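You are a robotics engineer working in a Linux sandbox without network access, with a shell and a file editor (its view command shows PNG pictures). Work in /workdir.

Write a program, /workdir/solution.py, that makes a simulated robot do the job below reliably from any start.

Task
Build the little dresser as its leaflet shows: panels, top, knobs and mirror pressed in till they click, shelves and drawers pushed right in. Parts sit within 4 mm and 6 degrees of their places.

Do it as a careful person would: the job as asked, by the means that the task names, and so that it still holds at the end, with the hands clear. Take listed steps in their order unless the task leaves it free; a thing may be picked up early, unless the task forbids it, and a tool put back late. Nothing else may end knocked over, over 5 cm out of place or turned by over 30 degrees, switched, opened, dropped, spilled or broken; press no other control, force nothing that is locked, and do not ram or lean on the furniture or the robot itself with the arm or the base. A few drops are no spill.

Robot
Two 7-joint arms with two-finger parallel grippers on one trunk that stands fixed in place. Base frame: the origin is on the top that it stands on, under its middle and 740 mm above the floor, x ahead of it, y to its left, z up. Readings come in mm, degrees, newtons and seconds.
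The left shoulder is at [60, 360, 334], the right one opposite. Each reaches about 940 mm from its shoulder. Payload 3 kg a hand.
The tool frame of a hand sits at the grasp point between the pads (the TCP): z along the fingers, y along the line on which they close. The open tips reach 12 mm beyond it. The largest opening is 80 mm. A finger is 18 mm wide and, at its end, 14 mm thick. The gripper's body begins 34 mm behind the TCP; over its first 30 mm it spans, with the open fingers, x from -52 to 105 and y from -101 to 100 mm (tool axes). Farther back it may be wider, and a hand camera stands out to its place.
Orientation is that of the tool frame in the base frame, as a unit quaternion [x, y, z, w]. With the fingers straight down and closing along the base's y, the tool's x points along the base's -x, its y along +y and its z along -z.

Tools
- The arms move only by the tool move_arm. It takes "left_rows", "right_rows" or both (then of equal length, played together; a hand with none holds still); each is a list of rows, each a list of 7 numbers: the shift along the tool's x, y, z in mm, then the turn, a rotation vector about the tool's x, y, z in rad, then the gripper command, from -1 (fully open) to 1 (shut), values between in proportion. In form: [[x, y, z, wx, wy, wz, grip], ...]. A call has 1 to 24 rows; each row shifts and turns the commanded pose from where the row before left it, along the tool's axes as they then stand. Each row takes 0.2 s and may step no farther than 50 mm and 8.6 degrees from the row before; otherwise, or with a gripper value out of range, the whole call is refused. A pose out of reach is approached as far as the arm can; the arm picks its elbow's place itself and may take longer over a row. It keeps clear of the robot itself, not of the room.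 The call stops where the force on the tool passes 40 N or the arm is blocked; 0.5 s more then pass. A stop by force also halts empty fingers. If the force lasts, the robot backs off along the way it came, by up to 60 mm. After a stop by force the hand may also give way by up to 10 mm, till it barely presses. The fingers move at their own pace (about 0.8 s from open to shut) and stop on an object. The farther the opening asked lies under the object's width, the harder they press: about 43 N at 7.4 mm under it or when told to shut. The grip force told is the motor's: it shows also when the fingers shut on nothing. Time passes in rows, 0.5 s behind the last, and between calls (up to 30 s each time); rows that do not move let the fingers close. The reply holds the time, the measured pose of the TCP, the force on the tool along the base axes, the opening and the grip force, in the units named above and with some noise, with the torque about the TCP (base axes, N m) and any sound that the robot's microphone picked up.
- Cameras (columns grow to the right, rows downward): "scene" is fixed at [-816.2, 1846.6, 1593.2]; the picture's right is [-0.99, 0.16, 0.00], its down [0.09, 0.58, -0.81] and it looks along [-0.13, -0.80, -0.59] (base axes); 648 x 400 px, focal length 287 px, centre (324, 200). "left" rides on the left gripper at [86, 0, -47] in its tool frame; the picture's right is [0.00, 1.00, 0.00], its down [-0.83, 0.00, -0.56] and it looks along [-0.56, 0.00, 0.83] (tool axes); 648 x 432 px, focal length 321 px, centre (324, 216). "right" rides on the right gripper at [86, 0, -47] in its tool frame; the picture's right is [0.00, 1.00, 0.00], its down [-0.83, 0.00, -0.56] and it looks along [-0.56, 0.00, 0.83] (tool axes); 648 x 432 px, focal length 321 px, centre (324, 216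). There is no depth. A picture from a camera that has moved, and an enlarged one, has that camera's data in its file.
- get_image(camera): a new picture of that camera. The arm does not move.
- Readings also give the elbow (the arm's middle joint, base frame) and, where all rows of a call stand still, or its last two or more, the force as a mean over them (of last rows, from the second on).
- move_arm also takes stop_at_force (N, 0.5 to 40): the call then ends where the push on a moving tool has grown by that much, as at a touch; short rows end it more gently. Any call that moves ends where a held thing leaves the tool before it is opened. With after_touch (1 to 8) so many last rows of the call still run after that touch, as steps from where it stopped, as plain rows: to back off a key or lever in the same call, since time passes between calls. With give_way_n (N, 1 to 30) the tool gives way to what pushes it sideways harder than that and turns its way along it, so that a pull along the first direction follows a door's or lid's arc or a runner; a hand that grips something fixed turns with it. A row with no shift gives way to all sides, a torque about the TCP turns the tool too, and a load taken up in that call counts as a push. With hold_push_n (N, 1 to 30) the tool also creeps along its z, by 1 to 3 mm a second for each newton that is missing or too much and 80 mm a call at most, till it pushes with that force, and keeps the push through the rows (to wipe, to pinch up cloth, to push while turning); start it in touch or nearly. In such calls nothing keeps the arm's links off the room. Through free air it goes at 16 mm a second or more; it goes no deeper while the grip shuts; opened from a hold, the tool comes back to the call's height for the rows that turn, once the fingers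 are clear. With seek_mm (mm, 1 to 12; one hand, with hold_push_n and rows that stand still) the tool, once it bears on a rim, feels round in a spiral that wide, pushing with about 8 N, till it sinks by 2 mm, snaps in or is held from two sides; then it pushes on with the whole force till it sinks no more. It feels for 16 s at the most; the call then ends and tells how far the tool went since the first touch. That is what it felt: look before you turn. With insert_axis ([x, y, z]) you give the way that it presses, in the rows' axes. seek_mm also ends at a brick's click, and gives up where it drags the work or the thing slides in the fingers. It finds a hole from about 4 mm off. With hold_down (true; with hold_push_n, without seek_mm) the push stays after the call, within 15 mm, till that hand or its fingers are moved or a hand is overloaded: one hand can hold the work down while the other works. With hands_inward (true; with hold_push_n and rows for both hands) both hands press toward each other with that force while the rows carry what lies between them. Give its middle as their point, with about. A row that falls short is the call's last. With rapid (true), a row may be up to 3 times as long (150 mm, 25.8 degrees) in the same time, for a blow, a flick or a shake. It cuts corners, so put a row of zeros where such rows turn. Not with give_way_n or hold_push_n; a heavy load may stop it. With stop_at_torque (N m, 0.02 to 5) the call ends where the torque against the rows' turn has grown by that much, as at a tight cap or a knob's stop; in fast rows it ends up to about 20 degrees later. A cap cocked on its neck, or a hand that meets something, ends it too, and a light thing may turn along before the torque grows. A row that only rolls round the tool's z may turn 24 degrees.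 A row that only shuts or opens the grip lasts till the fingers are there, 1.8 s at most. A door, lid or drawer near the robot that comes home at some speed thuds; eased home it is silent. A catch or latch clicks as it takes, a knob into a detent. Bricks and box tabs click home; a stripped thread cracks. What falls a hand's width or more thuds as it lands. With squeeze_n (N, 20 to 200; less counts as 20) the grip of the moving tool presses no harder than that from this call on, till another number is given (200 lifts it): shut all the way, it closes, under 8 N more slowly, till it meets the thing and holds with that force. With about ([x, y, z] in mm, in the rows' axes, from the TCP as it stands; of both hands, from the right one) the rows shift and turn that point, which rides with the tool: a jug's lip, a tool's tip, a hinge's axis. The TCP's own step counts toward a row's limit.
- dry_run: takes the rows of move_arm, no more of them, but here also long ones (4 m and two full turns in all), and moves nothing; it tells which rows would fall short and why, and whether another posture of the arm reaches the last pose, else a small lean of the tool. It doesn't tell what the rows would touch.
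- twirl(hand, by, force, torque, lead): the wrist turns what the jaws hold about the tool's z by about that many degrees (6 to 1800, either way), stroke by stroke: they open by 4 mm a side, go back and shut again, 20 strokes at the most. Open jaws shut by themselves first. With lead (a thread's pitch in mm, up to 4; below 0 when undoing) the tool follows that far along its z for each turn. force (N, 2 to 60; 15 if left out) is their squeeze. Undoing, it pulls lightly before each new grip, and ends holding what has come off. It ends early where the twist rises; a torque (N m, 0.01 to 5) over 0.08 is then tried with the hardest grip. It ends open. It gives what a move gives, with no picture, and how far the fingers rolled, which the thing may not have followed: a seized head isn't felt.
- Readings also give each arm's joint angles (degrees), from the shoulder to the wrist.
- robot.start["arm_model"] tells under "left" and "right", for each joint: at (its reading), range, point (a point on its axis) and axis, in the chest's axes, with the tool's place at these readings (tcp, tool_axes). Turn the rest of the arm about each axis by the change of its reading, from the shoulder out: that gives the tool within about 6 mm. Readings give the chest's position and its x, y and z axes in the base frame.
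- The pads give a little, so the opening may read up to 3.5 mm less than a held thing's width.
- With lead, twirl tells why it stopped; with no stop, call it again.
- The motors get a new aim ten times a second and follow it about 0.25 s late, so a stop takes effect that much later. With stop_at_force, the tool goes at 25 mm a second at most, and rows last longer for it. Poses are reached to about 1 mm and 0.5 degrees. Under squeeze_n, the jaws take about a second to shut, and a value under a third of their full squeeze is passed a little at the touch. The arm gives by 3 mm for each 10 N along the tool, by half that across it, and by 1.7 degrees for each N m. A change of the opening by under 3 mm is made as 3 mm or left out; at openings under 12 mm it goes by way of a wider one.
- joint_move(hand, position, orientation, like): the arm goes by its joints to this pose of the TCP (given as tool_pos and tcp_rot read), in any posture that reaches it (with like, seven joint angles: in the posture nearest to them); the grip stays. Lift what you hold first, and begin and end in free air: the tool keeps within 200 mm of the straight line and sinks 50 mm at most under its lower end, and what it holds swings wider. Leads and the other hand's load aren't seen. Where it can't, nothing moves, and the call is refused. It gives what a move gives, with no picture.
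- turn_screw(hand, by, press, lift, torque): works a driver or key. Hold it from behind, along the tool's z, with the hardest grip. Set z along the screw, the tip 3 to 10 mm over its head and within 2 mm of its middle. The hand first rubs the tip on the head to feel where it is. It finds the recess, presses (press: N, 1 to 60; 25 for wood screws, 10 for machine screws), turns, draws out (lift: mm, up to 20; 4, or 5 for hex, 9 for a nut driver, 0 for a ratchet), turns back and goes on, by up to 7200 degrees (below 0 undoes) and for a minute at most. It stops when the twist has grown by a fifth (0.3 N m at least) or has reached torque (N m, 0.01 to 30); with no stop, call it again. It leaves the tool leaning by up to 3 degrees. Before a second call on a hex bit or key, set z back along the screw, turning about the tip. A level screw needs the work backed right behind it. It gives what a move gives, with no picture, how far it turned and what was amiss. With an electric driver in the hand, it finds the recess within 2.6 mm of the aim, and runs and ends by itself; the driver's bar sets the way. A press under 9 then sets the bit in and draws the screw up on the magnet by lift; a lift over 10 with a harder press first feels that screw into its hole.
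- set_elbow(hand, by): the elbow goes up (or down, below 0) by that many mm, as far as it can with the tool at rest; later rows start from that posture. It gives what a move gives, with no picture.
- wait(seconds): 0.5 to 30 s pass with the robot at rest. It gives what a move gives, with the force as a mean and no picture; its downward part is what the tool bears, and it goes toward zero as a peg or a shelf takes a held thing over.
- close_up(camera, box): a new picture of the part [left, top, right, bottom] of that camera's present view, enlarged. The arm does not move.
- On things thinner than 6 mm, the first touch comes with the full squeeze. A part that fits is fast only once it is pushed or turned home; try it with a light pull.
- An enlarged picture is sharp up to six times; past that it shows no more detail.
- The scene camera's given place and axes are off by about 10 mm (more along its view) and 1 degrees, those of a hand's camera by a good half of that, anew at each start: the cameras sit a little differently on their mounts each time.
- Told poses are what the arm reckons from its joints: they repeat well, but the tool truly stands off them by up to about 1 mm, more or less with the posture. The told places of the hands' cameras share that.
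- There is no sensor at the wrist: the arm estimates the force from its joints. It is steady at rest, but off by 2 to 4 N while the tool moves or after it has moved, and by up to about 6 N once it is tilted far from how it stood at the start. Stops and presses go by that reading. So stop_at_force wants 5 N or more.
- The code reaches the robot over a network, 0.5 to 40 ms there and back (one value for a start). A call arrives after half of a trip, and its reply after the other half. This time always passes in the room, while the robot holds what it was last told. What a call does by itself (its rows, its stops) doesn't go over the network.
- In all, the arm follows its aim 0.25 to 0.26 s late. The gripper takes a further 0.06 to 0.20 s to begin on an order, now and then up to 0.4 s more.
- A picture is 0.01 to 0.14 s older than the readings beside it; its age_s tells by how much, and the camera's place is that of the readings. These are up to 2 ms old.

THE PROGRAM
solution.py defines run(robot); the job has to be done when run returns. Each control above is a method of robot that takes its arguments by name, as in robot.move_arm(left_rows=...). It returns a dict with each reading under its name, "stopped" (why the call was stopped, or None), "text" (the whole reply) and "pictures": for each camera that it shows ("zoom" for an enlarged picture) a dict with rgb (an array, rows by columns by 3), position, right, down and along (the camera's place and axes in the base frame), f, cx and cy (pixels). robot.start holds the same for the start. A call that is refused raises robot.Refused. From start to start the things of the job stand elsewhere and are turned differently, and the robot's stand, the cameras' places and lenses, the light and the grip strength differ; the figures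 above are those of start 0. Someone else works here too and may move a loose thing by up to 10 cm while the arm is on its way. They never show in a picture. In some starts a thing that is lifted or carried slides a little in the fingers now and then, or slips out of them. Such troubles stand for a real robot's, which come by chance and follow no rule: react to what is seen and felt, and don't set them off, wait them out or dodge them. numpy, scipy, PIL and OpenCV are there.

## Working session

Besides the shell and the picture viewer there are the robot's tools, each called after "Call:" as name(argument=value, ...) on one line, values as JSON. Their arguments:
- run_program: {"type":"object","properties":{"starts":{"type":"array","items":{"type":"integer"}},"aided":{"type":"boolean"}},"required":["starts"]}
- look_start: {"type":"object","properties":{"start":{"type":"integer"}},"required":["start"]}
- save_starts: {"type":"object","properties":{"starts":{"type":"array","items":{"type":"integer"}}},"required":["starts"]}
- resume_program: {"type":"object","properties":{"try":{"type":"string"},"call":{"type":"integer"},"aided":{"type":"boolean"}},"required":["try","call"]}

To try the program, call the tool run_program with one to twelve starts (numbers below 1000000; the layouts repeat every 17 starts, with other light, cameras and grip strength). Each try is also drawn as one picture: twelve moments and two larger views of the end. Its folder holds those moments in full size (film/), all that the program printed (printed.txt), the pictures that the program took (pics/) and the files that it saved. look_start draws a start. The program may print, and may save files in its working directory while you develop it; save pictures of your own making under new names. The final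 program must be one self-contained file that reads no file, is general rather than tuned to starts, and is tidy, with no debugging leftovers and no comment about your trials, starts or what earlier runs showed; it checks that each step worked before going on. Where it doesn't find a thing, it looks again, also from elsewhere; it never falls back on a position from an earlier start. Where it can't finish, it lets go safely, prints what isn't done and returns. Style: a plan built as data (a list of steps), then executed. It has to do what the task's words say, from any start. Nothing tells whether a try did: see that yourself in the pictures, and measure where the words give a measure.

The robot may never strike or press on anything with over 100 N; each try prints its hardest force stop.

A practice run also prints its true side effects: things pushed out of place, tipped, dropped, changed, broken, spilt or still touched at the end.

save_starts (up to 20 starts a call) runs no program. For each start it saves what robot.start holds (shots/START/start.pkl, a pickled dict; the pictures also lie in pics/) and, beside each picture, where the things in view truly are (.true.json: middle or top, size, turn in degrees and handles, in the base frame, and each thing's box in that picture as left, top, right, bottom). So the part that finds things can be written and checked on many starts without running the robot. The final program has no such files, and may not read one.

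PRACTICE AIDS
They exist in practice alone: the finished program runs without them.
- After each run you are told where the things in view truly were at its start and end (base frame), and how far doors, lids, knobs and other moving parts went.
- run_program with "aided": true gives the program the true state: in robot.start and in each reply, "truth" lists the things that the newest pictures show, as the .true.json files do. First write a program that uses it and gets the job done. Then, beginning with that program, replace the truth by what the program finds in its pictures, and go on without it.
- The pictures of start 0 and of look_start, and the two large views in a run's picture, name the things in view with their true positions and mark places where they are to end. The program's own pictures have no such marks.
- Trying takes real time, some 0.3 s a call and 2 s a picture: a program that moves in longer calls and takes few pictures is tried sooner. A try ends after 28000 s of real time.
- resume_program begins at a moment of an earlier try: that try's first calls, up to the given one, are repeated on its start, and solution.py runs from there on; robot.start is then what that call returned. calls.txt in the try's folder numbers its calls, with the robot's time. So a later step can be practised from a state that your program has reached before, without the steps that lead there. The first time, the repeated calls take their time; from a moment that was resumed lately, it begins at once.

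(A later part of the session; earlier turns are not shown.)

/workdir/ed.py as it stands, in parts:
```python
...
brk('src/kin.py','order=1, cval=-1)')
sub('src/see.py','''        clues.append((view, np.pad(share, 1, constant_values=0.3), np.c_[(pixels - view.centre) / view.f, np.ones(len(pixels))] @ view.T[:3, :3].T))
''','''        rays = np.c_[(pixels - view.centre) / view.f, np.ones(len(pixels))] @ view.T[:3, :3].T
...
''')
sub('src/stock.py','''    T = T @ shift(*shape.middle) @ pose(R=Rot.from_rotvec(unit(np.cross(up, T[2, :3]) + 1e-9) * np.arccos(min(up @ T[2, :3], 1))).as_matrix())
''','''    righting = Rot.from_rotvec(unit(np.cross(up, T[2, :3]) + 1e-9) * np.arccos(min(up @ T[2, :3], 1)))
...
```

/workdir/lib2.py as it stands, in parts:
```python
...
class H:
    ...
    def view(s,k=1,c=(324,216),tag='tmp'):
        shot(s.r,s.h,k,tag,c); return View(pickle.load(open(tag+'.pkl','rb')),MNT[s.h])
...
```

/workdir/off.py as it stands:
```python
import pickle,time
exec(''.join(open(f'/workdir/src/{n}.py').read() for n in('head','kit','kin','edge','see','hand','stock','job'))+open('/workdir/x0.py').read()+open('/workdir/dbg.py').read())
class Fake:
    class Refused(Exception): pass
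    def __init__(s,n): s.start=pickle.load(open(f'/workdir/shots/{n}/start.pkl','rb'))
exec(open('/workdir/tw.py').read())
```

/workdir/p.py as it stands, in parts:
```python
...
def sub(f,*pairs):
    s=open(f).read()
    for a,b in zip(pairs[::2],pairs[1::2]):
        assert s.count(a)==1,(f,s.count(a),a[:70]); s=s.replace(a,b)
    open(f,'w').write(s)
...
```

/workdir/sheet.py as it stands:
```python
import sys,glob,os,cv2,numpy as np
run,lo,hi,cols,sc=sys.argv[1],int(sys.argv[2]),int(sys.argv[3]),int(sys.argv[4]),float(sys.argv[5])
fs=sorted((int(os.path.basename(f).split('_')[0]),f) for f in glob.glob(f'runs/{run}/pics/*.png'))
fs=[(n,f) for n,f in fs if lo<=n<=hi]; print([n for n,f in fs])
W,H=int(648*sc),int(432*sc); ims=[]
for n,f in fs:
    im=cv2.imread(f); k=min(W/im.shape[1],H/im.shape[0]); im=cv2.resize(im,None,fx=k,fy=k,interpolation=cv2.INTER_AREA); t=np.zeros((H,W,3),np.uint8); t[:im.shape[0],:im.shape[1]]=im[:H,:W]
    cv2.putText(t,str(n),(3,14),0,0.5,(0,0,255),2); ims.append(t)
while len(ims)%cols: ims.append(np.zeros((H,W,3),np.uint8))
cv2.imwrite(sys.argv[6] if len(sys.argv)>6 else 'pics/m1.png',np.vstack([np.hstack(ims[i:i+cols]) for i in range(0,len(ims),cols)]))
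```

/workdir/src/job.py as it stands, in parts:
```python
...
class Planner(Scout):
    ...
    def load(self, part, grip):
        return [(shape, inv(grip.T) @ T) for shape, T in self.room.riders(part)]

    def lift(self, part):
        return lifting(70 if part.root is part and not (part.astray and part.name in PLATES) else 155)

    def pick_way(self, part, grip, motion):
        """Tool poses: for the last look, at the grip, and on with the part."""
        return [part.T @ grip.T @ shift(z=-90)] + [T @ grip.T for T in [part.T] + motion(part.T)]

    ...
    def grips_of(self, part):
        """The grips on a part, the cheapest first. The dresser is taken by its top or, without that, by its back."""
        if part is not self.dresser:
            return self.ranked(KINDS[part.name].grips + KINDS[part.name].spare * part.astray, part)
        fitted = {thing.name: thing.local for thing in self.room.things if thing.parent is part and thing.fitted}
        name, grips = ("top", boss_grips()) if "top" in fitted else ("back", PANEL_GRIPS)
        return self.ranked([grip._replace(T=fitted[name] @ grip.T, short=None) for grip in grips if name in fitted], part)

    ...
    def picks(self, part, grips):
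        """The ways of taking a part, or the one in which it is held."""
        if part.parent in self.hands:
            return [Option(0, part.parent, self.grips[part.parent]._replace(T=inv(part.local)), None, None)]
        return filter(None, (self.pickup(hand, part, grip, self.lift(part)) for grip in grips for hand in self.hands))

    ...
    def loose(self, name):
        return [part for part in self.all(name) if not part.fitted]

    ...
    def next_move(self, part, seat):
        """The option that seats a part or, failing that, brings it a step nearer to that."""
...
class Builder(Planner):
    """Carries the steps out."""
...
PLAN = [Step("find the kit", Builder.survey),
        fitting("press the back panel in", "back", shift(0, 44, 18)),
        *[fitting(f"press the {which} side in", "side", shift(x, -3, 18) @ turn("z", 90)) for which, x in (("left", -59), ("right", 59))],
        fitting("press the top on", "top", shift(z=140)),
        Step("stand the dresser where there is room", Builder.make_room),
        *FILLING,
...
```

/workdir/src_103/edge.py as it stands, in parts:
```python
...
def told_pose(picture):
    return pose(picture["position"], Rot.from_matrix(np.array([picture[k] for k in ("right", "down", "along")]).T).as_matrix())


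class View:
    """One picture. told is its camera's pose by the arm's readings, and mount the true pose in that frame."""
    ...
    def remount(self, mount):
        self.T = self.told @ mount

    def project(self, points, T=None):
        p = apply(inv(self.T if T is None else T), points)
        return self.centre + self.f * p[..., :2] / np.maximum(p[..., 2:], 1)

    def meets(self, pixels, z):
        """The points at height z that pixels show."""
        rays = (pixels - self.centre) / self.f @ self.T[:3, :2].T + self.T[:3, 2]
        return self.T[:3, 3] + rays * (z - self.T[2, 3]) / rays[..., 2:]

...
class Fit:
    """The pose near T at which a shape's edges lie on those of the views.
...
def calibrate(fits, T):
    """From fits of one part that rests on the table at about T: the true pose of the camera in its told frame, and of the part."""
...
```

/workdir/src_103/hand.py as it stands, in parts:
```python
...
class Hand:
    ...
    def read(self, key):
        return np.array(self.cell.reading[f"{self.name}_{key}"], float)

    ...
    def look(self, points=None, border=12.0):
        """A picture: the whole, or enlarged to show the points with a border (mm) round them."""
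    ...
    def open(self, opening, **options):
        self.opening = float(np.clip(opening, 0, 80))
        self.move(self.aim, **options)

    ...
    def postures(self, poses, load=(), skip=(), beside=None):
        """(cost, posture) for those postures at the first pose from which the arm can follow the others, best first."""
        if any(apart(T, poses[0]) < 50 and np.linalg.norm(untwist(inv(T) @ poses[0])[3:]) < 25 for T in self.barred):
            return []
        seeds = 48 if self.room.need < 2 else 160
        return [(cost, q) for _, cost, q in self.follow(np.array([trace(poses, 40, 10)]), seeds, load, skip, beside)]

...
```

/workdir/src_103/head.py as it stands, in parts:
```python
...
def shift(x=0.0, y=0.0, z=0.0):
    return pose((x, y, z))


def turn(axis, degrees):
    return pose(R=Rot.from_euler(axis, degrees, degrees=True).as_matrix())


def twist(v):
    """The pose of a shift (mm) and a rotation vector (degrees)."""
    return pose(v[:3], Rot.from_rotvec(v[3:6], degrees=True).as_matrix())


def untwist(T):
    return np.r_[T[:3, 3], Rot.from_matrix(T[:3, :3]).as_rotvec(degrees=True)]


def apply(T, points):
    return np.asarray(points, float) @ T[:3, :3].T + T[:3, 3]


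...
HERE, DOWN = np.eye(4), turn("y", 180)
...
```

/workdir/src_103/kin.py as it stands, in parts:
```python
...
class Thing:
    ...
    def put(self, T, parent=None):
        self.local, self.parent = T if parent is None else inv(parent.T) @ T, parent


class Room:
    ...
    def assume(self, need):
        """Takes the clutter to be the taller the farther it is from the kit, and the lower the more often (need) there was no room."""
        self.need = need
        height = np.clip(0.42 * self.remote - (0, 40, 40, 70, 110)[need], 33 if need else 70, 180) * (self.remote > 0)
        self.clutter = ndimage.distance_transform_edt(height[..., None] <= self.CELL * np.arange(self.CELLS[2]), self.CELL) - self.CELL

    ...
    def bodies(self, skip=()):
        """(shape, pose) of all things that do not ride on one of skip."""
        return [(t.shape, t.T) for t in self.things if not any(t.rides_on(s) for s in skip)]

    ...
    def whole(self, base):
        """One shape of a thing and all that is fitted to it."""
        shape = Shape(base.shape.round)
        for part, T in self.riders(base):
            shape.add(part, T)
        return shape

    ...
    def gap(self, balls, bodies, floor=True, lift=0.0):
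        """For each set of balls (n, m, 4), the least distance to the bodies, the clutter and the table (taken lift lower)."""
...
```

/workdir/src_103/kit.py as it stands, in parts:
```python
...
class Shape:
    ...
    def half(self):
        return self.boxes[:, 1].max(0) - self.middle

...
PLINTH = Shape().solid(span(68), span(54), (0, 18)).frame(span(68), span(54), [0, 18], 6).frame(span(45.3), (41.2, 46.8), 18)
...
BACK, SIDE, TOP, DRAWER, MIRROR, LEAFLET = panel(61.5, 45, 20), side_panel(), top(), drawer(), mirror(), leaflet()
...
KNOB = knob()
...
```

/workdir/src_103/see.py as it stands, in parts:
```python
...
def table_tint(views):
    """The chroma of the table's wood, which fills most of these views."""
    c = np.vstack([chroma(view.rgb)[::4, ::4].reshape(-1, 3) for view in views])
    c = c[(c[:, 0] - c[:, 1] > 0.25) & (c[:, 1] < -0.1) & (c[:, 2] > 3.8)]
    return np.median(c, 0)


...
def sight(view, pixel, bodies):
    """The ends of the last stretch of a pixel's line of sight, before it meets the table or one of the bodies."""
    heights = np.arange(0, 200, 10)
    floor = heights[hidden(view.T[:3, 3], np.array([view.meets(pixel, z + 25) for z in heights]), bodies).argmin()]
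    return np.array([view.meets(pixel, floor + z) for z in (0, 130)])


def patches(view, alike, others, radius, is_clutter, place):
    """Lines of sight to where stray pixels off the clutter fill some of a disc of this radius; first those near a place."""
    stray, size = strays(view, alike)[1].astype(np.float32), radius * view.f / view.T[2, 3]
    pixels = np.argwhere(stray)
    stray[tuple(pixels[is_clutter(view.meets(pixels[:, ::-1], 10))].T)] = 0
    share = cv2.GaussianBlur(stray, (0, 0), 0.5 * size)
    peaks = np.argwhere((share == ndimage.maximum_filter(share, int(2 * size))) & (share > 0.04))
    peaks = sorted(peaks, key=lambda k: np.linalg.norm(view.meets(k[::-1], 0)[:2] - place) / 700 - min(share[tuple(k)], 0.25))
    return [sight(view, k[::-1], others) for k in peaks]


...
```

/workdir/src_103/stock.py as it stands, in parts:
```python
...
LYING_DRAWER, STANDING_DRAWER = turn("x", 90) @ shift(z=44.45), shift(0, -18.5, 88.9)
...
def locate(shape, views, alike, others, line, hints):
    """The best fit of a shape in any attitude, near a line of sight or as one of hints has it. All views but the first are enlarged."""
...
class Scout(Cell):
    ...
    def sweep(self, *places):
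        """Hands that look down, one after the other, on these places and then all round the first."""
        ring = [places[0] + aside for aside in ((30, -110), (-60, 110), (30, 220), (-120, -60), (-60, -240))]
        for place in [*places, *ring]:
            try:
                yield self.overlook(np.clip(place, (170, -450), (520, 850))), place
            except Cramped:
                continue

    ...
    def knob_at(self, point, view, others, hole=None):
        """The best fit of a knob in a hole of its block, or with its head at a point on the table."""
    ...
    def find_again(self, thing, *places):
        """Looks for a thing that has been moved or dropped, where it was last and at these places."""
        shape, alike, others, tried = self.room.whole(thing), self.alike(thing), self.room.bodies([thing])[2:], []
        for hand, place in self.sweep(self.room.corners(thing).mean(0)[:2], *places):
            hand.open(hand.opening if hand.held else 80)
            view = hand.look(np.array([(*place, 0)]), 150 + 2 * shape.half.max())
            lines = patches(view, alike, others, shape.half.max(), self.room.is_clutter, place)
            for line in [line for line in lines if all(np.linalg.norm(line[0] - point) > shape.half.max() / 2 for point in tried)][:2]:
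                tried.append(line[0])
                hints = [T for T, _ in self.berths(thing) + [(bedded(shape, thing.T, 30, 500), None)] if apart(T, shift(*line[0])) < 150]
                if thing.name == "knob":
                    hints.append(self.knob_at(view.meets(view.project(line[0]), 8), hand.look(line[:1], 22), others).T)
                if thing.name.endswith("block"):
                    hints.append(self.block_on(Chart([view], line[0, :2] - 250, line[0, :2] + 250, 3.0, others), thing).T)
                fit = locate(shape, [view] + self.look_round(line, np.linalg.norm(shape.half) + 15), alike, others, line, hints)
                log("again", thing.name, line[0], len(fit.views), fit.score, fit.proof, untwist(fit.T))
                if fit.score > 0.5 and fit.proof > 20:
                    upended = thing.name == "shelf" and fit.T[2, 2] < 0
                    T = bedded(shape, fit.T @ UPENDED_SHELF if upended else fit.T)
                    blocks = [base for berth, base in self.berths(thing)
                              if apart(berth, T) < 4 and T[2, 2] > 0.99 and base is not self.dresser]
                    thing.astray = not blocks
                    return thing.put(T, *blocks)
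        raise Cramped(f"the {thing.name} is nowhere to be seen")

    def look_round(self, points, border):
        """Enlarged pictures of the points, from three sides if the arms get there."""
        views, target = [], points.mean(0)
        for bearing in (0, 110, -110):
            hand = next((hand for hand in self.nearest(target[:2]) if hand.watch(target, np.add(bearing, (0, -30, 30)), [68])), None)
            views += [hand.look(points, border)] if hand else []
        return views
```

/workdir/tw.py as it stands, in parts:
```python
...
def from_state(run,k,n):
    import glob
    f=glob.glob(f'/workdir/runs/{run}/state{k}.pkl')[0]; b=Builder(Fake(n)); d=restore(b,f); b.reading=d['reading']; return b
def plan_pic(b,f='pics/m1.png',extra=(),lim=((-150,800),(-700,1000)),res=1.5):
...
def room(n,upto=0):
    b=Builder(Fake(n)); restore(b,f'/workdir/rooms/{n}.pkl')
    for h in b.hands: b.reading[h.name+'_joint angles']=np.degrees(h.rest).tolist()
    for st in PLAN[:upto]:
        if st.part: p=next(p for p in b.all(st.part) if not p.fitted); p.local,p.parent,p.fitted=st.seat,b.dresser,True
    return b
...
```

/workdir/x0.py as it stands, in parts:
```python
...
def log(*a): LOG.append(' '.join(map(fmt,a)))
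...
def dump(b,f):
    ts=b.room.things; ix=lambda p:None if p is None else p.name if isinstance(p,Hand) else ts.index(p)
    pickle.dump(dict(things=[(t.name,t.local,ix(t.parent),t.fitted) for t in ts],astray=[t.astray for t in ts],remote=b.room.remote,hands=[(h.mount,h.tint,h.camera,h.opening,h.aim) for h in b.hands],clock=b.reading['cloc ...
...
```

View /workdir/pics/m1.png

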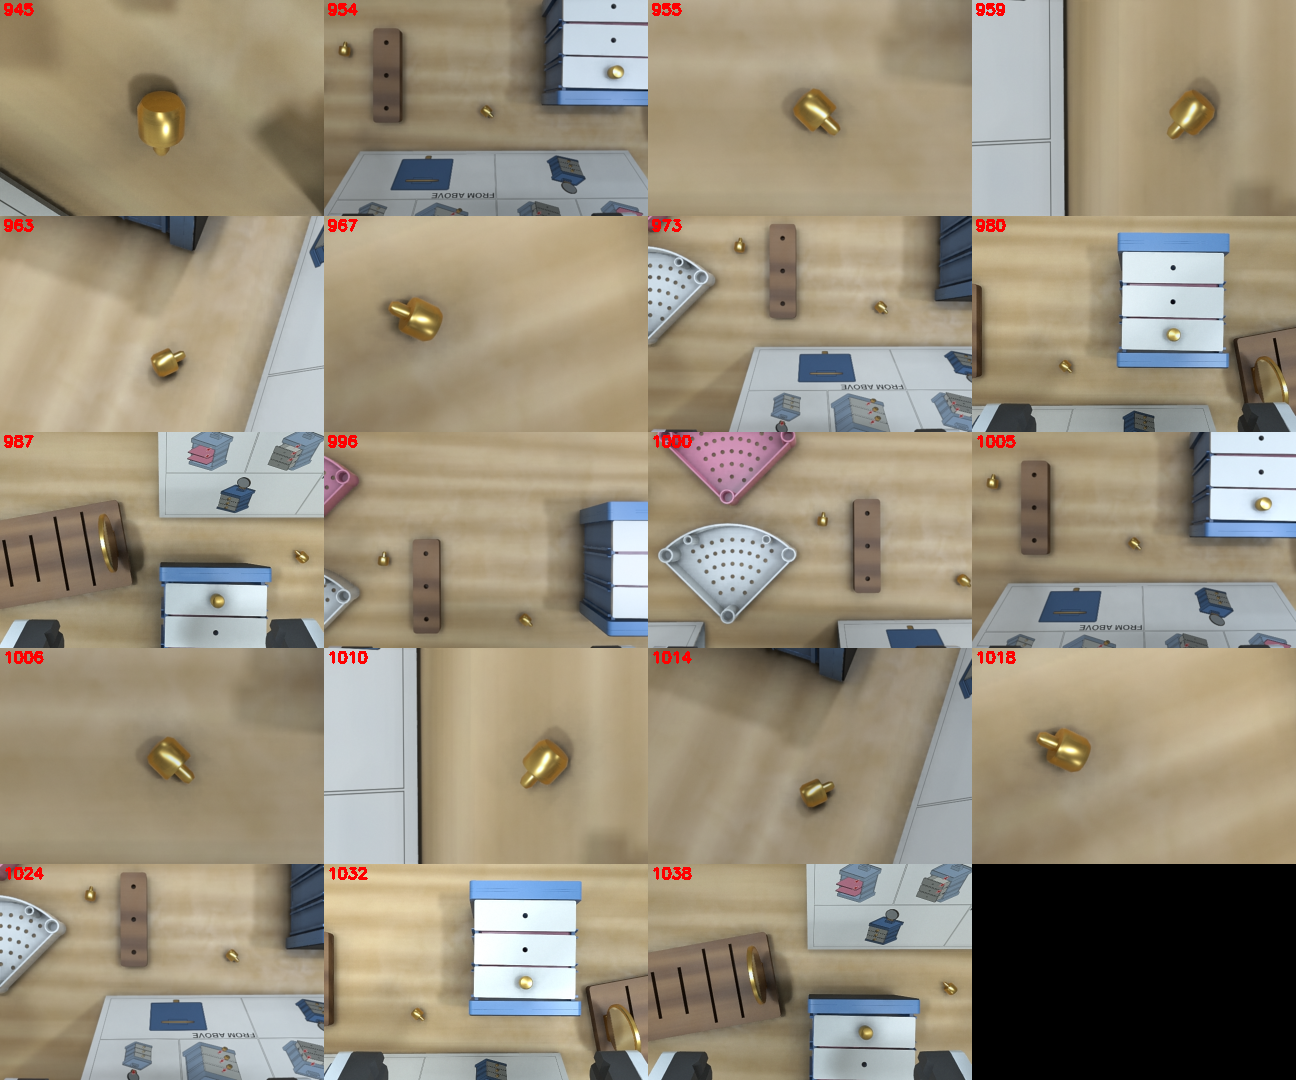

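View /workdir/pics/m2.png

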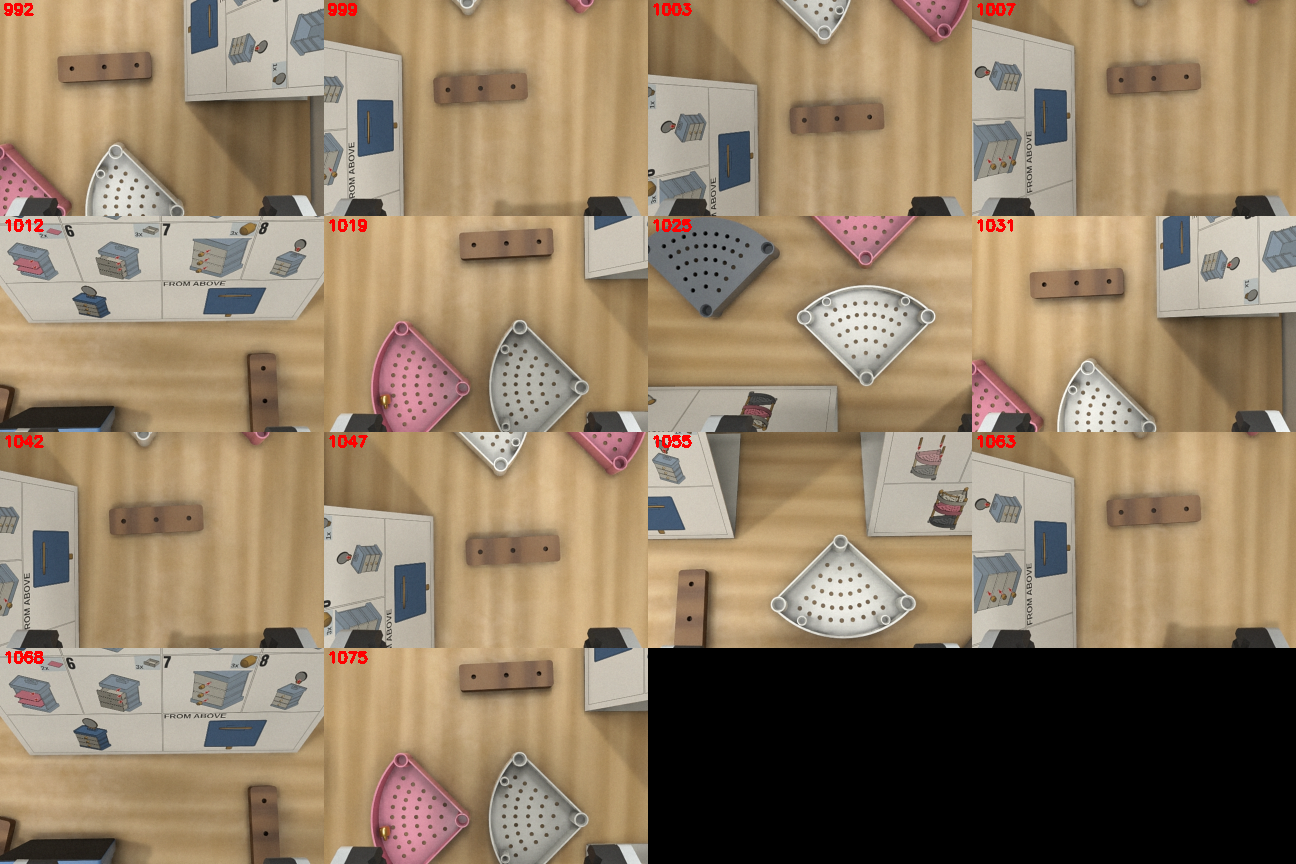

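```bash
cd /workdir && cat runs/104_start215/pics/955_zoom.json | head -c 700; echo; cat > t215.py <<'EOF'
exec(open('off.py').read())
import json
def pv(run,n):
    import glob
    f=glob.glob(f'runs/{run}/pics/{n}_*.png')[0]; j=json.load(open(f[:-3]+'json')); j=j.get('camera',j) if isinstance(j.get('camera'),dict) else j
    j['rgb']=cv2.imread(f)[...,::-1].copy(); v=View(j,told_pose(j)); return v
b=Builder(Fake(11))
for n,px in ((945,(320,240)),(955,(330,215)),(959,(440,215)),(963,(330,295)),(967,(195,205)),(1006,(330,215))):
    v=pv('104_start215',n); k=min(648/v.size[0],432/v.size[1]); p=v.meets(np.array(px)/k,8)
    f=b.knob_at(p,v,[]); g=Fit(KNOB,f.T,[v],(2,2,2,5,5,5))
    print(n,v.size,round(v.f),p.round(),round(f.score,2),round(f.proof),round(g.score,2),untwist(f.T).round())
EOF
timeout 100 python3 t215.py; grep -n "class Room" -A95 src/kin.py
```

```text
{"position": [481.7, -79.9, 430.2], "right": [-0.0041, 1.0, 0.0031], "down": [1.0, 0.0041, -0.002], "along": [-0.002, 0.0031, -1.0], "f": 1925.4, "cx": 360.0, "cy": 162.0, "age_s": 0.089}
945 [648 432] 976 [472. -89.   8.] 0.33 -8 0.44 [476. -86.   8.  85. -35. -35.]
955 [648 432] 1925 [493. -85.   8.] 0.81 34 0.85 [498. -80.   8.  85. -35. -35.]
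959 [648 432] 1925 [491. -73.   8.] 0.71 22 0.75 [495. -66.   8.  85. -35. -35.]
963 [648 432] 1260 [483. -91.   8.] 0.74 25 0.77 [487. -86.   8.  85. -35. -35.]
967 [648 432] 1925 [480. -74.   8.] 0.55 9 0.63 [484. -69.   8.  85. -34. -34.]
1006 [648 432] 1925 [492. -86.   8.] 0.81 34 0.84 [498. -80.   8.  85. -35. -35.]
126:class Room:
127-    """What the arms have to keep clear of: the table, known things, and a distance field of unknown clutter."""
128-
129-    CORNER, CELL, CELLS = np.array([0.0, -750, 0]), 5.0, (156, 400, 40)
130-
131-    def __init__(self):
132-        self.things = [Thing("wall", Shape().solid((750, 900), span(2000), (0, 2000)), np.eye(4)),
133-                       Thing("side wall", Shape().solid(span(2000), (-200, 0), (0, 2000)), shift(y=-610))]
134-        self.clutter, self.remote, self.need = np.full(self.CELLS, 200.0), np.zeros(self.CELLS[:2]), 0
135-
136-    def chart_clutter(self, views, kit):
137-        """Notes how far from the kit's places all lies that is neither bare table nor a known thing. Specks among the kit are sheen."""
138-        chart = Chart(views, self.CORNER[:2], (self.CORNER + self.CELL * np.array(self.CELLS))[:2], self.CELL, self.bodies()[2:])
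139-        covered = ndimage.binary_opening(np.maximum(chart.footprints("wood", (0,)), chart.footprints("wood", (10,))) < 0.1, np.ones((2, 2)))
140-        remote = np.min([np.hypot(chart.x - x, chart.y - y) for x, y in kit], 0)
141-        bulky = ndimage.binary_dilation(ndimage.binary_opening(covered, np.ones((9, 9))), iterations=7)
142-        self.remote = remote * (covered & (bulky | (remote > 135)))
143-        self.assume(0)
144-
145-    def assume(self, need):
146-        """Takes the clutter to be the taller the farther it is from the kit, and the lower the more often (need) there was no room."""
147-        self.need = need
148-        height = np.clip(0.42 * self.remote - (0, 40, 40, 70, 110)[need], 33 if need else 70, 180) * (self.remote > 0)
149-        self.clutter = ndimage.distance_transform_edt(height[..., None] <= self.CELL * np.arange(self.CELLS[2]), self.CELL) - self.CELL
150-
151-    def is_clutter(self, points):
152-        """Which points lie on clutter, by the wall, or off the part of the table that is charted."""
153-        off = ((points < self.CORNER) | (points > self.CORNER + self.CELL * np.array(self.CELLS) - (55, 0, 0))).any(1)
154-        return off | (self.gap(np.c_[points, np.zeros(len(points))][:, None], [], lift=50) < 3)
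155-
156-    def bodies(self, skip=()):
157-        """(shape, pose) of all things that do not ride on one of skip."""
158-        return [(t.shape, t.T) for t in self.things if not any(t.rides_on(s) for s in skip)]
159-
160-    def riders(self, base):
161-        """(shape, pose in the frame of base) of all that rides on base, a thing or a hand."""
162-        back = inv(base.T)
163-        return [(t.shape, back @ t.T) for t in self.things if t.rides_on(base)]
164-
165-    def corners(self, base):
166-        """The corners of the box round a thing and what is fitted to it."""
167-        boxes = self.whole(base).boxes
168-        return apply(base.T, list(itertools.product(*zip(boxes[:, 0].min(0), boxes[:, 1].max(0)))))
169-
170-    def whole(self, base):
171-        """One shape of a thing and all that is fitted to it."""
172-        shape = Shape(base.shape.round)
173-        for part, T in self.riders(base):
174-            shape.add(part, T)
175-        return shape
176-
177-    def ground(self, skip):
178-        """A function that tells, for points on the table, how far they lie from what stands on it."""
179-        x, y = np.meshgrid(*[self.CORNER[k] + self.CELL * np.arange(self.CELLS[k]) for k in (0, 1)], indexing="ij")
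180-        spare = self.gap(np.stack([x, y, 0 * x + 8, 0 * x], -1).reshape(-1, 1, 4), self.bodies(skip), lift=50).reshape(x.shape)
181-        return lambda points: ndimage.map_coordinates(spare, np.moveaxis((points - self.CORNER)[..., :2] / self.CELL, -1, 0),
182-                                                      order=1, cval=-1)
183-
184-    def gap(self, balls, bodies, floor=True, lift=0.0):
185-        """For each set of balls (n, m, 4), the least distance to the bodies, the clutter and the table (taken lift lower)."""
186-        centres, radii = balls[..., :3], balls[..., 3]
187-        least = np.full(radii.shape, 45.0)
188-        if floor:
189-            cell = np.rint((centres - self.CORNER) / self.CELL).astype(int)
190-            kept = np.clip(cell, 0, np.array(self.CELLS) - 1)
191-            beyond = self.CELL * np.linalg.norm(cell - kept, axis=-1)
192-            clutter = np.hypot(self.clutter[tuple(np.moveaxis(kept, -1, 0))], beyond)
193-            least = np.minimum(least, np.minimum(centres[..., 2] + lift, clutter) - radii)
194-        for shape, T in bodies:
195-            local = (centres - T[:3, 3]) @ T[:3, :3]
196-            outside = np.maximum(shape.boxes[:, 0].min(0) - local, local - shape.boxes[:, 1].max(0)).max(-1) - radii
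197-            near = outside < least
198-            if near.any():
199-                d = np.maximum(shape.boxes[:, 0] - local[near][:, None], local[near][:, None] - shape.boxes[:, 1])
200-                d = np.linalg.norm(np.maximum(d, 0), axis=2) + np.minimum(d.max(2), 0)
201-                least[near] = np.minimum(least[near], d.min(1) - radii[near])
202-        return least.min(-1, initial=45.0)
```

```bash
cd /workdir && grep -h "again knob\b" runs/0[89]*_start*/log.txt runs/10*_start*/log.txt | grep -v block | sed 's/\[[^]]*\]//g' | awk '{print $4, $5}' | sort -n | tr '\n' ';'; echo; grep -h "knob now" runs/09[4589]*_start*/log.txt runs/10*_start*/log.txt | awk '{print $3}' | sort -n | uniq -c | tr '\n' ';'; grep -n "def fits" -A22 src/hand.py
```

```text
0.59 51.42;0.60 52.06;0.60 53.67;0.61 59.18;0.61 59.86;0.63 57.51;0.63 63.78;0.64 69.71;0.66 75.28;0.67 79.11;0.67 79.14;0.68 82.20;0.68 83.58;0.69 84.25;0.70 90.41;0.71 47.81;0.71 94.37;0.71 94.84;0.72 71.40;0.72 72.20;0.72 92.23;0.72 97.63;0.73 103.94;0.74 103.60;0.74 105.08;0.74 105.09;0.74 106.19;0.74 106.36;0.75 90.71;0.76 115.37;0.77 114.30;0.77 115.85;0.78 80.08;0.78 92.08;0.82 133.55;0.82 134.58;0.82 135.25;
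      1 0.26;      1 0.33;      1 0.58;      1 0.62;      2 0.63;      1 0.64;      2 0.65;      1 0.66;      3 0.67;      2 0.68;      4 0.71;      1 0.72;      9 0.73;      2 0.74;     10 0.75;      6 0.76;      9 0.77;      3 0.78;     12 0.79;      8 0.80;      9 0.81;      9 0.82;      4 0.83;      6 0.84;      2 0.85;      1 0.88;      1 0.89;158:    def fits(self, poses, opening, near=(), load=(), skip=(), margin=2.0):
159-        """What the hand and its load have to spare along the poses: they may come right up to the things near, and keep off others."""
160-        poses, margin = trace(poses, 12, 5), margin - (0, 0.7, 1.4, 3.5, 7.5)[self.room.need]
161-        balls = placed(poses, np.vstack([HAND_BALLS, finger_balls(opening)]))
162-        far = self.room.bodies([self, *near, *skip])
163-        close = [(t.shape, t.T) for t in self.room.things if any(t.rides_on(n) for n in near) and not any(t.rides_on(s) for s in skip)]
164-        spare = min(self.room.gap(balls, far, lift=margin + 1).min() - margin, self.room.gap(balls, close, False).min() + 0.5)
165-        if len(load) and spare > 0:
166-            spare = min(spare, self.room.gap(placed(poses, skin_balls(load, 15)), far, lift=60).min() - margin / 2)
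167-        return spare
168-
169-    def follow(self, ways, seeds, load=(), skip=(), beside=None):
170-        """For ways (n, k, 4, 4): which of them the arm can follow from which first postures, and at what cost."""
171-        arm, which = self.arm, np.repeat(np.arange(len(ways)), seeds)
172-        q = self.rng.uniform(arm.lo, arm.hi, (len(which), 7))
173-        q[:, 0] = np.arctan2(*(ways[which, -1, :2, 3] - arm.points[0, :2]).T[::-1]) * arm.axes[0, 2] + self.rng.uniform(-1.3, 1.3, len(q))
174-        q[0] = self.q
175-        q, good = arm.solve(ways[which, -1], q, 28, 0.3)
176-        kept = np.flatnonzero(good)[np.unique(np.c_[which, np.rint(q / 0.2)][good], axis=0, return_index=True)[1]]
177-        which, way = which[kept], q[kept, None]
178-        for k in range(ways.shape[1])[-2::-1]:
179-            if len(which):
180-                q, good = arm.solve(ways[which, k], way[:, 0], 6)
```

```bash
cd /workdir && ls runs/104_start215/pics | grep png | sort -n | head -24 | tr '\n' ' '; echo; grep -n "def look" -A22 src/hand.py | head -50; grep -n "def watch" -A22 src/hand.py; sed -n 918,968p runs/104_start215/calls.txt | awk '{printf "%s %s %s; ", $1,$2,$4}'; python3 sheet.py 104_start215 900 946 4 0.5 pics/m1.png
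```

```text
000_left.png 000_right.png 000_scene.png 011_left.png 015_left.png 019_left.png 026_right.png 031_right.png 042_zoom.png 044_zoom.png 047_zoom.png 049_zoom.png 052_zoom.png 067_zoom.png 070_zoom.png 072_zoom.png 075_zoom.png 077_zoom.png 087_zoom.png 091_zoom.png 092_zoom.png 093_zoom.png 094_zoom.png 095_zoom.png 
50:    def look(self, points=None, border=12.0):
51-        """A picture: the whole, or enlarged to show the points with a border (mm) round them."""
52-        size, eye, zoom = self.lens.size, self.T @ self.camera @ self.mount, 1.0
53-        if points is not None:
54-            pixels = self.lens.project(points, eye)
55-            pad = border * self.lens.f / np.linalg.norm(points - eye[:3, 3], axis=1).min()
56-            low, high = np.clip([pixels.min(0) - pad, pixels.max(0) + pad], 0, size)
57-            zoom = min(6.0, (size / np.maximum(high - low, 1)).min())
58-        if zoom < 1.15:
59-            picture = self.robot.get_image(camera=self.name)["pictures"][self.name]
60-        else:
61-            extent = np.ceil(size[1] / zoom / 2) * np.array([2 * size[0] / size[1], 2])
62-            corner = np.clip((low + high - extent) // 2, 0, size - extent)
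63-            picture = self.robot.close_up(camera=self.name, box=np.r_[corner, corner + extent].astype(int).tolist())["pictures"]["zoom"]
64-        told = told_pose(picture)
65-        told[:3, 3] = self.T[:3, 3] - told[:3, :3] @ inv(self.camera)[:3, 3]
66-        blinds = [(FINGER, hand.T @ turn("z", a) @ shift(y=hand.width / 2)) for a in (0, 180) for hand in (self, self.other)]
67-        return View(picture, told, self.mount, blinds + [(GRIPPER, self.other.T)], self.tint)
68-
69-    def overlook(self, x, y, height):
70-        """Brings the camera over a place on the table, looking down. Tells whether it could."""
71-        options = []
72-        for yaw, aside in itertools.product((90, 270, 0, 180), (0, 0.25)):
79:    def watch(self, target, bearings, slopes, beside=None):
80-        """Brings the camera to look at a point past the other arm, along one of these bearings and slopes. Tells whether it could."""
81-        options, load, neighbour = [], self.room.riders(self), self.neighbour(beside)
82-        for bearing, slope, roll in itertools.product(bearings, slopes, (0, 90, 270)):
83-            T = shift(*target) @ turn("z", bearing - 90) @ turn("x", -90 - slope) @ turn("z", roll) @ shift(z=-350) @ inv(self.camera)
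84-            sight = np.c_[apply(T @ self.camera, np.outer(range(0, 280, 30), (0, 0, 1))), np.full(10, 20)]
85-            if len(options) < 3 and ball_gap(sight, neighbour) > 0 and self.fits([T, T], self.opening, load=load, margin=25) > 0:
86-                options += [(cost + len(options), q, T) for cost, q in self.postures([T], load, beside=beside)[:1]]
87-        return self.take_up(options)
88-
89-    def take_up(self, options):
90-        """Goes to the cheapest of the options (cost, posture, pose) that it can. Tells whether there was one."""
91-        for cost, q, T in sorted(options, key=lambda option: option[0]):
92-            with suppress(Unreachable):
93-                self.enter([T], [(cost, q)])
94-                return True
95-        return False
96-
97-    # -- straight moves
98-
99-    def rows(self, poses):
100-        steps = [inv(A) @ B for A, B in zip([self.aim] + poses, poses)]
101-        return [[*step[:3, 3].tolist(), *Rot.from_matrix(step[:3, :3]).as_rotvec().tolist(), 1 - self.opening / 40] for step in steps]
918 1136.4 move_arm; 919 1137.7 move_arm; 920 1137.7 close_up; 921 1139.4 joint_move; 922 1140.9 joint_move; 923 1142.4 joint_move; 924 1143.9 joint_move; 925 1144.7 move_arm; 926 1145.4 move_arm; 927 1145.4 close_up; 928 1146.7 joint_move; 929 1148.6 joint_move; 930 1149.7 joint_move; 931 1150.8 joint_move; 932 1152.2 joint_move; 933 1154.3 joint_move; 934 1155.0 move_arm; 935 1155.8 move_arm; 936 1155.8 close_up; 937 1158.1 joint_move; 938 1158.8 move_arm; 939 1159.5 move_arm; 940 1159.5 close_up; 941 1161.9 joint_move; 942 1163.1 joint_move; 943 1164.6 move_arm; 944 1165.3 move_arm; 945 1165.3 close_up; 946 1165.4 close_up; 947 1167.6 joint_move; 948 1168.9 joint_move; 949 1169.6 move_arm; 950 1169.6 close_up; 951 1171.4 joint_move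; 952 1173.2 joint_move; 953 1173.9 move_arm; 954 1173.9 close_up; 955 1176.4 joint_move; 956 1178.7 joint_move; 957 1179.4 move_arm; 958 1179.4 close_up; 959 1197.5 joint_move; 960 1199.5 joint_move; 961 1200.2 move_arm; 962 1200.9 move_arm; 963 1200.9 close_up; 964 1203.4 joint_move; 965 1205.1 joint_move; 966 1207.6 joint_move; 967 1209.3 joint_move; 968 1211.1 joint_move; [904, 911, 921, 945]
```

View /workdir/pics/m1.png

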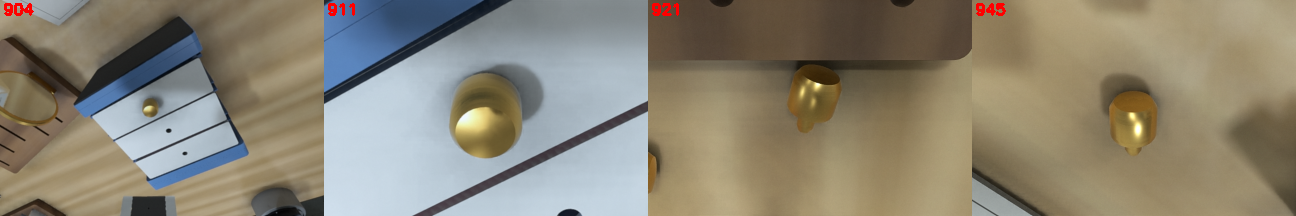

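```bash
cd /workdir && cat > t215.py <<'EOF'
exec(open('off.py').read())
import json,glob
run='104_start215'
def pv(n,mount=HERE,tint=None):
    f=glob.glob(f'runs/{run}/pics/{n:03d}_*.png')[0]; j=json.load(open(f[:-3]+'json'))
    j['rgb']=cv2.imread(f)[...,::-1].copy(); return View(j,told_pose(j),mount,(),tint)
b=Builder(Fake(11))
cands=[(PLINTH,shift(425,92)@turn('z',173)),(TOP,shift(209,195)@turn('z',-72))]+[(DRAWER,shift(x,y)@turn('z',a)@LYING_DRAWER) for x,y,a in((166,7,-178),(441,-81,173),(184,-165,-152))]
M={}
for h,ns in(('r',(42,44,47,49,52)),('l',(67,70,72,75,77))):
    views=[pv(n) for n in ns]; p=views[1].meets(views[1].size/2,10)
    shape,T=min(cands,key=lambda c:np.linalg.norm(apply(c[1],c[0].middle)-p))
    for doubt in(10,1.5,.6):
        fits=[Fit(shape,T,[v],np.repeat([doubt,.2*doubt],3)) for v in views]
        M[h],T=calibrate([f for f in fits if f.score>.5] or fits,T)
        for v in views: v.remount(M[h])
    print(h,untwist(M[h]).round(2),[round(Fit(shape,T,[v],np.repeat([.3,.05],3)).score,2) for v in views])
tint=table_tint([pv(26),pv(31)])
for n,px in ((945,(320,240)),(955,(330,215)),(959,(440,215)),(963,(330,295)),(967,(195,205))):
  for h in 'rl':
    v=pv(n,M[h],tint); p=v.meets(np.array(px),8)
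    f=b.knob_at(p,v,[]); print(n,h,round(f.score,2),round(f.proof),untwist(f.T).round(1))
vs=[pv(n,M['r'],tint) for n in(954,959,963,967)]; v=pv(955,M['r'],tint); f=b.knob_at(v.meets(np.array((330,215)),8),v,[])
g=Fit(KNOB,f.T,vs,[3]*6); print('multi',g.score,g.proof,[round(m[4].mean(),2) for m in g.matches])
line=sight(v,np.array((330,215)),[]); t=time.time()
g=locate(KNOB,vs,{'gold':[]},[],line,[f.T]); print('locate',g.score,g.proof,untwist(g.T).round(1),time.time()-t)
pickle.dump((M,tint),open('/tmp/m215.pkl','wb'))
EOF
timeout 200 python3 t215.py
```

```text
r [ 2.83 -6.44 -6.78  0.31  0.08  0.2 ] [np.float64(0.86), np.float64(0.82), np.float64(0.79), np.float64(0.8), np.float64(0.8)]
l [-0.99 14.76 -9.7   0.26  0.25  0.16] [np.float64(0.93), np.float64(0.94), np.float64(0.92), np.float64(0.87), np.float64(0.92)]
945 r 0.38 -5 [466.9 -87.8   8.   85.3 -34.  -34. ]
945 l 0.81 24 [488.  -72.6   8.   85.  -35.  -35. ]
955 r 0.84 37 [489.5 -76.8   8.   85.  -34.8 -34.8]
955 l 0.79 33 [511.2 -79.2   8.   85.1 -34.7 -34.7]
959 r 0.77 27 [491.8 -75.    8.   84.8 -35.5 -35.5]
959 l 0.77 27 [494.4 -53.3   8.   85.  -35.  -35. ]
963 r 0.8 31 [487.5 -76.6   8.   85.1 -34.6 -34.6]
963 l 0.78 29 [492.9 -99.1   8.   85.1 -34.7 -34.7]
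967 r 0.71 24 [491.1 -74.8   8.   85.  -35.  -35. ]
967 l 0.72 26 [471.7 -64.7   8.   85.  -35.  -35. ]
multi 0.4695882084818164 7.0713432619357 [np.float64(0.66), np.float64(0.37), np.float64(0.61), np.float64(0.23)]
locate 0.4735419299700466 8.498636719186825 [488.9 -76.7  11.1  86.  -35.2 -34.6] 8.831712007522583
```

```bash
cd /workdir && cat > e2.py <<'EOF'
from p import *
sub('src/kin.py','''    def is_clutter(self, points):
        """Which points lie on clutter, by the wall, or off the part of the table that is charted."""
        off = ((points < self.CORNER) | (points > self.CORNER + self.CELL * np.array(self.CELLS) - (55, 0, 0))).any(1)
        return off | (self.gap(np.c_[points, np.zeros(len(points))][:, None], [], lift=50) < 3)
''','''    def is_outside(self, points):
        """Which points lie by the wall, or off the part of the table that is charted."""
        return ((points < self.CORNER) | (points > self.CORNER + self.CELL * np.array(self.CELLS) - (55, 0, 0))).any(1)

    def is_clutter(self, points):
        """Which points lie on clutter or outside."""
        return self.is_outside(points) | (self.gap(np.c_[points, np.zeros(len(points))][:, None], [], lift=50) < 3)

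    def hollow(self, point):
        """If a point near the table is within the clutter, takes that to be a low dish there, of which only the rim is in the way."""
        if self.is_clutter(point[None])[0]:
            far = np.linalg.norm(self.CORNER[:2] + self.CELL * np.dstack(np.indices(self.remote.shape)) - point[:2], axis=2)
            inner = ndimage.binary_erosion(ndimage.binary_fill_holes(self.remote > 0), iterations=2) & (far < 60) | (far < 12)
            self.remote = np.where(far < 130, self.remote.clip(0, 1), self.remote) * ~inner
            self.assume(self.need)
''')
sub('src/stock.py','''        """Looks for a thing that has been moved or dropped, where it was last and at these places."""
        shape, alike, others, tried = self.room.whole(thing), self.alike(thing), self.room.bodies([thing])[2:], []
''','''        """Looks for a thing that has been moved or dropped, where it was last and at these places; for a knob, then also in the clutter.

        A knob is so small that several views may not agree on it, so one close view will do."""
        shape, alike, others, tried = self.room.whole(thing), self.alike(thing), self.room.bodies([thing])[2:], []
        shunned = self.room.is_outside if thing.name == "knob" and self.room.need else self.room.is_clutter
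''','''shape.half.max(), self.room.is_clutter, place)
''','''shape.half.max(), shunned, place)
''','''                if thing.name == "knob":
                    hints.append(self.knob_at(view.meets(view.project(line[0]), 8), hand.look(line[:1], 22), others).T)
''','''                fits = []
                if thing.name == "knob":
                    fits.append(self.knob_at(view.meets(view.project(line[0]), 8), hand.look(line[:1], 22), others))
                    hints.append(fits[0].T)
''','''                fit = locate(shape, [view] + self.look_round(line, np.linalg.norm(shape.half) + 15), alike, others, line, hints)
                log("again", thing.name, line[0], len(fit.views), fit.score, fit.proof, untwist(fit.T))
                if fit.score > 0.5 and fit.proof > 20:
''','''                fits.append(locate(shape, [view] + self.look_round(line, np.linalg.norm(shape.half) + 15), alike, others, line, hints))
                log("again", thing.name, line[0], *[(len(f.views), round(f.score, 2), round(f.proof)) for f in fits], untwist(fits[-1].T))
                fit = next((fit for fit in fits[::-1] if fit.score > 0.5 and fit.proof > 17), None)
                if fit:
''','''                    thing.astray = not blocks
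''','''                    thing.astray = not blocks
                    if thing.name == "knob":
                        self.room.hollow(T[:3, 3])
''')
sub('src/see.py','''def patches(view, alike, others, radius, is_clutter, place):
    """Lines of sight to where stray pixels off the clutter fill some of a disc of this radius; first those near a place."""''','''def patches(view, alike, others, radius, shunned, place):
    """Lines of sight to where stray pixels, but for those shunned, fill some of a disc of this radius; first those near a place."""''','stray[tuple(pixels[is_clutter(view','stray[tuple(pixels[shunned(view')
EOF
python3 e2.py; cat > t217.py <<'EOF'
exec(open('off.py').read())
import json,glob
run='104_start217'
def pv(n,mount=HERE,tint=None):
    f=glob.glob(f'runs/{run}/pics/{n:03d}_*.png')[0]; j=json.load(open(f[:-3]+'json'))
    j['rgb']=cv2.imread(f)[...,::-1].copy(); return View(j,told_pose(j),mount,(),tint)
b=from_state('103_start200',14,13)
tint=table_tint([pv(992),pv(999),pv(1007)]); v=pv(1019,HERE,tint)
k=b.loose('knob')[0]; b.room.assume(1)
L=patches(v,b.alike(k),b.room.bodies([k])[2:],KNOB.half.max(),b.room.is_outside,np.array([350,-350])); print([l[0].round() for l in L])
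p=v.meets(np.array((122,368)),11); print(p)
f=b.knob_at(p,v,[]); print(f.score,untwist(f.T).round())
k.put(shift(z=3)@f.T); k.astray=True; b.room.hollow(k.T[:3,3])
seat=PLAN[14].seat
for need in (1,2,3,4):
    b.room.assume(need); t=time.time(); P=list(b.picks(k,b.grips_of(k))); print(need,len(P),[(p.hand.name,untwist(k.T@p.grip.T).round()) for p in P[:2]],round(time.time()-t,1))
    t=time.time(); o=b.next_move(k,seat); print('  next',o and (o.hand.name,o.spot.seat is None and untwist(o.spot.T).round()),round(time.time()-t,1))
plan_pic(b,'pics/m1.png',lim=((100,650),(-650,-150)),res=1.0)
im=cv2.imread('pics/m1.png'); z=cv2.resize(v.rgb[290:432,50:200,::-1],None,fx=3.5,fy=3.5); im2=np.zeros((im.shape[0],z.shape[1],3),np.uint8); im2[:z.shape[0]]=z; cv2.imwrite('pics/m1.png',np.hstack([im,im2]))
EOF
timeout 250 python3 t217.py
```

```text
[array([ 239., -463.,    0.])]
[ 244.09 -458.14   11.  ]
0.6502325556858727 [ 243. -460.    8.   62.   79.   79.]
1 0 [] 1.4
  next None 1.8
2 0 [] 1.6
  next None 1.9
3 0 [] 1.3
  next None 1.3
4 0 [] 1.1
  next None 1.4
```

View /workdir/pics/m1.png

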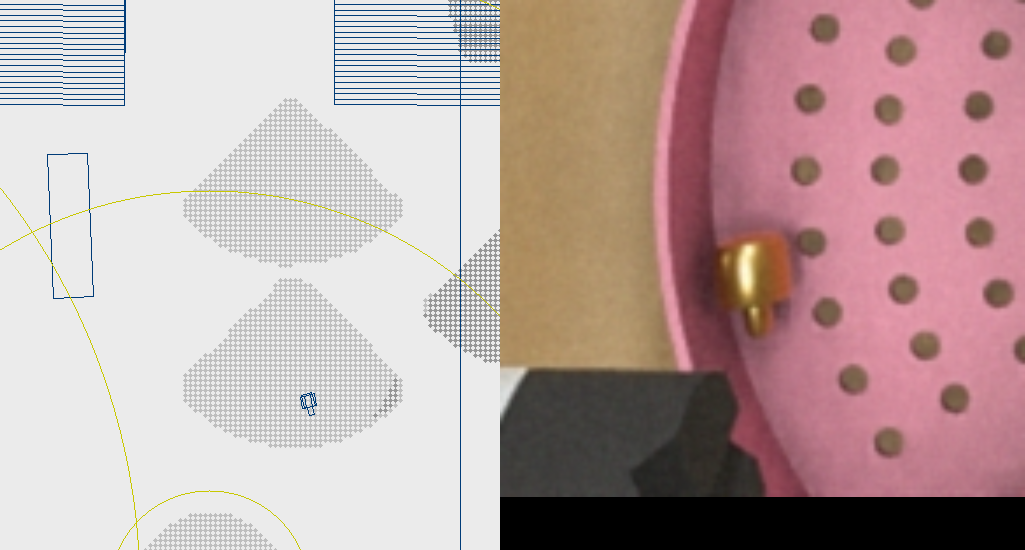

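```bash
cd /workdir && cat > t217b.py <<'EOF'
exec(open('off.py').read())
b=from_state('103_start200',14,13)
k=b.loose('knob')[0]; k.put(twist(np.array([243,-460,11,62,79,79.]))); k.astray=True
b.room.assume(1); print(b.room.is_clutter(k.T[:3,3][None]), b.room.remote[48,58], (b.room.remote>0).sum()); b.room.hollow(k.T[:3,3]); print(b.room.remote[48,58],(b.room.remote>0).sum(), b.room.clutter[48,58,:8])
for need in (1,3,4):
    b.room.assume(need); G=b.grips_of(k); nf=npo=0
    for g in G:
        for h in b.hands:
            way=b.pick_way(k,g,b.lift(k))
            if way[0][2,2]>-0.2: continue
            f=h.fits(way[:2],g.opening,[k])>0; nf+=f
            if f and npo<3: 
                p=h.postures(way,b.load(k,g)); npo+=bool(p)
    print(need,len(G),nf,npo)
EOF
timeout 250 python3 t217b.py; grep -n "assume\|hollow\|remote" x0.py dbg.py tw.py | cut -c1-220
```

```text
[False] 295.81982496617303 16118
295.81982496617303 16118 [-5. -5. -5. -5. -5. -5. -5. -5.]
1 232 0 0
3 232 0 0
4 232 0 0
x0.py:55:    pickle.dump(dict(things=[(t.name,t.local,ix(t.parent),t.fitted) for t in ts],astray=[t.astray for t in ts],remote=b.room.remote,hands=[(h.mount,h.tint,h.camera,h.opening,h.aim) for h in b.hands],clock=b.read
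x0.py:57:    d=pickle.load(open(f,'rb')); b.room.remote=d['remote'] if 'remote' in d else 150.*(d['clutter'][...,0]<=0); b.room.assume(0)
```

```bash
cd /workdir && cat > e2.py <<'EOF'
from p import *
sub('src/kin.py','np.hypot(self.clutter[tuple(np.moveaxis(kept, -1, 0))], beyond)','np.hypot(self.clutter[tuple(np.moveaxis(kept, -1, 0))].clip(0), beyond)')
sub('src/stock.py','''at these places; for a knob, then also in the clutter.
''','''at these places; after a setback, also in the clutter.
''','''self.room.is_outside if thing.name == "knob" and self.room.need else''','''self.room.is_outside if self.room.need else''',
'''        """Hands that look down, one after the other, on these places and then all round the first."""
        ring = [places[0] + aside for aside in ((30, -110), (-60, 110), (30, 220), (-120, -60), (-60, -240))]
''','''        """Hands that look down, one after the other, on these places and then all round the first: elsewhere after each setback."""
        asides = np.array([(30, -110), (-60, 110), (30, 220), (-120, -60), (-60, -240)])
        ring = places[0] + asides @ turn("z", (0, 35, 180, -35, 90)[self.room.need])[:2, :2] * (1, 1.2, 1.2, 1.7, 1.4)[self.room.need]
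''')
EOF
python3 e2.py; timeout 250 python3 t217b.py; timeout 200 python3 t217.py
```

```text
[ True] 295.81982496617303 16118
0.0 15798 [20.  20.  20.  20.  20.  20.  20.  20.5]
1 232 48 0
3 232 120 0
4 232 164 0
[array([ 239., -463.,    0.])]
[ 244.09 -458.14   11.  ]
0.6502325556858727 [ 243. -460.    8.   62.   79.   79.]
1 0 [] 2.4
  next None 2.5
2 0 [] 4.3
  next None 4.7
3 0 [] 5.3
  next None 5.9
4 0 [] 7.1
  next None 7.3
```

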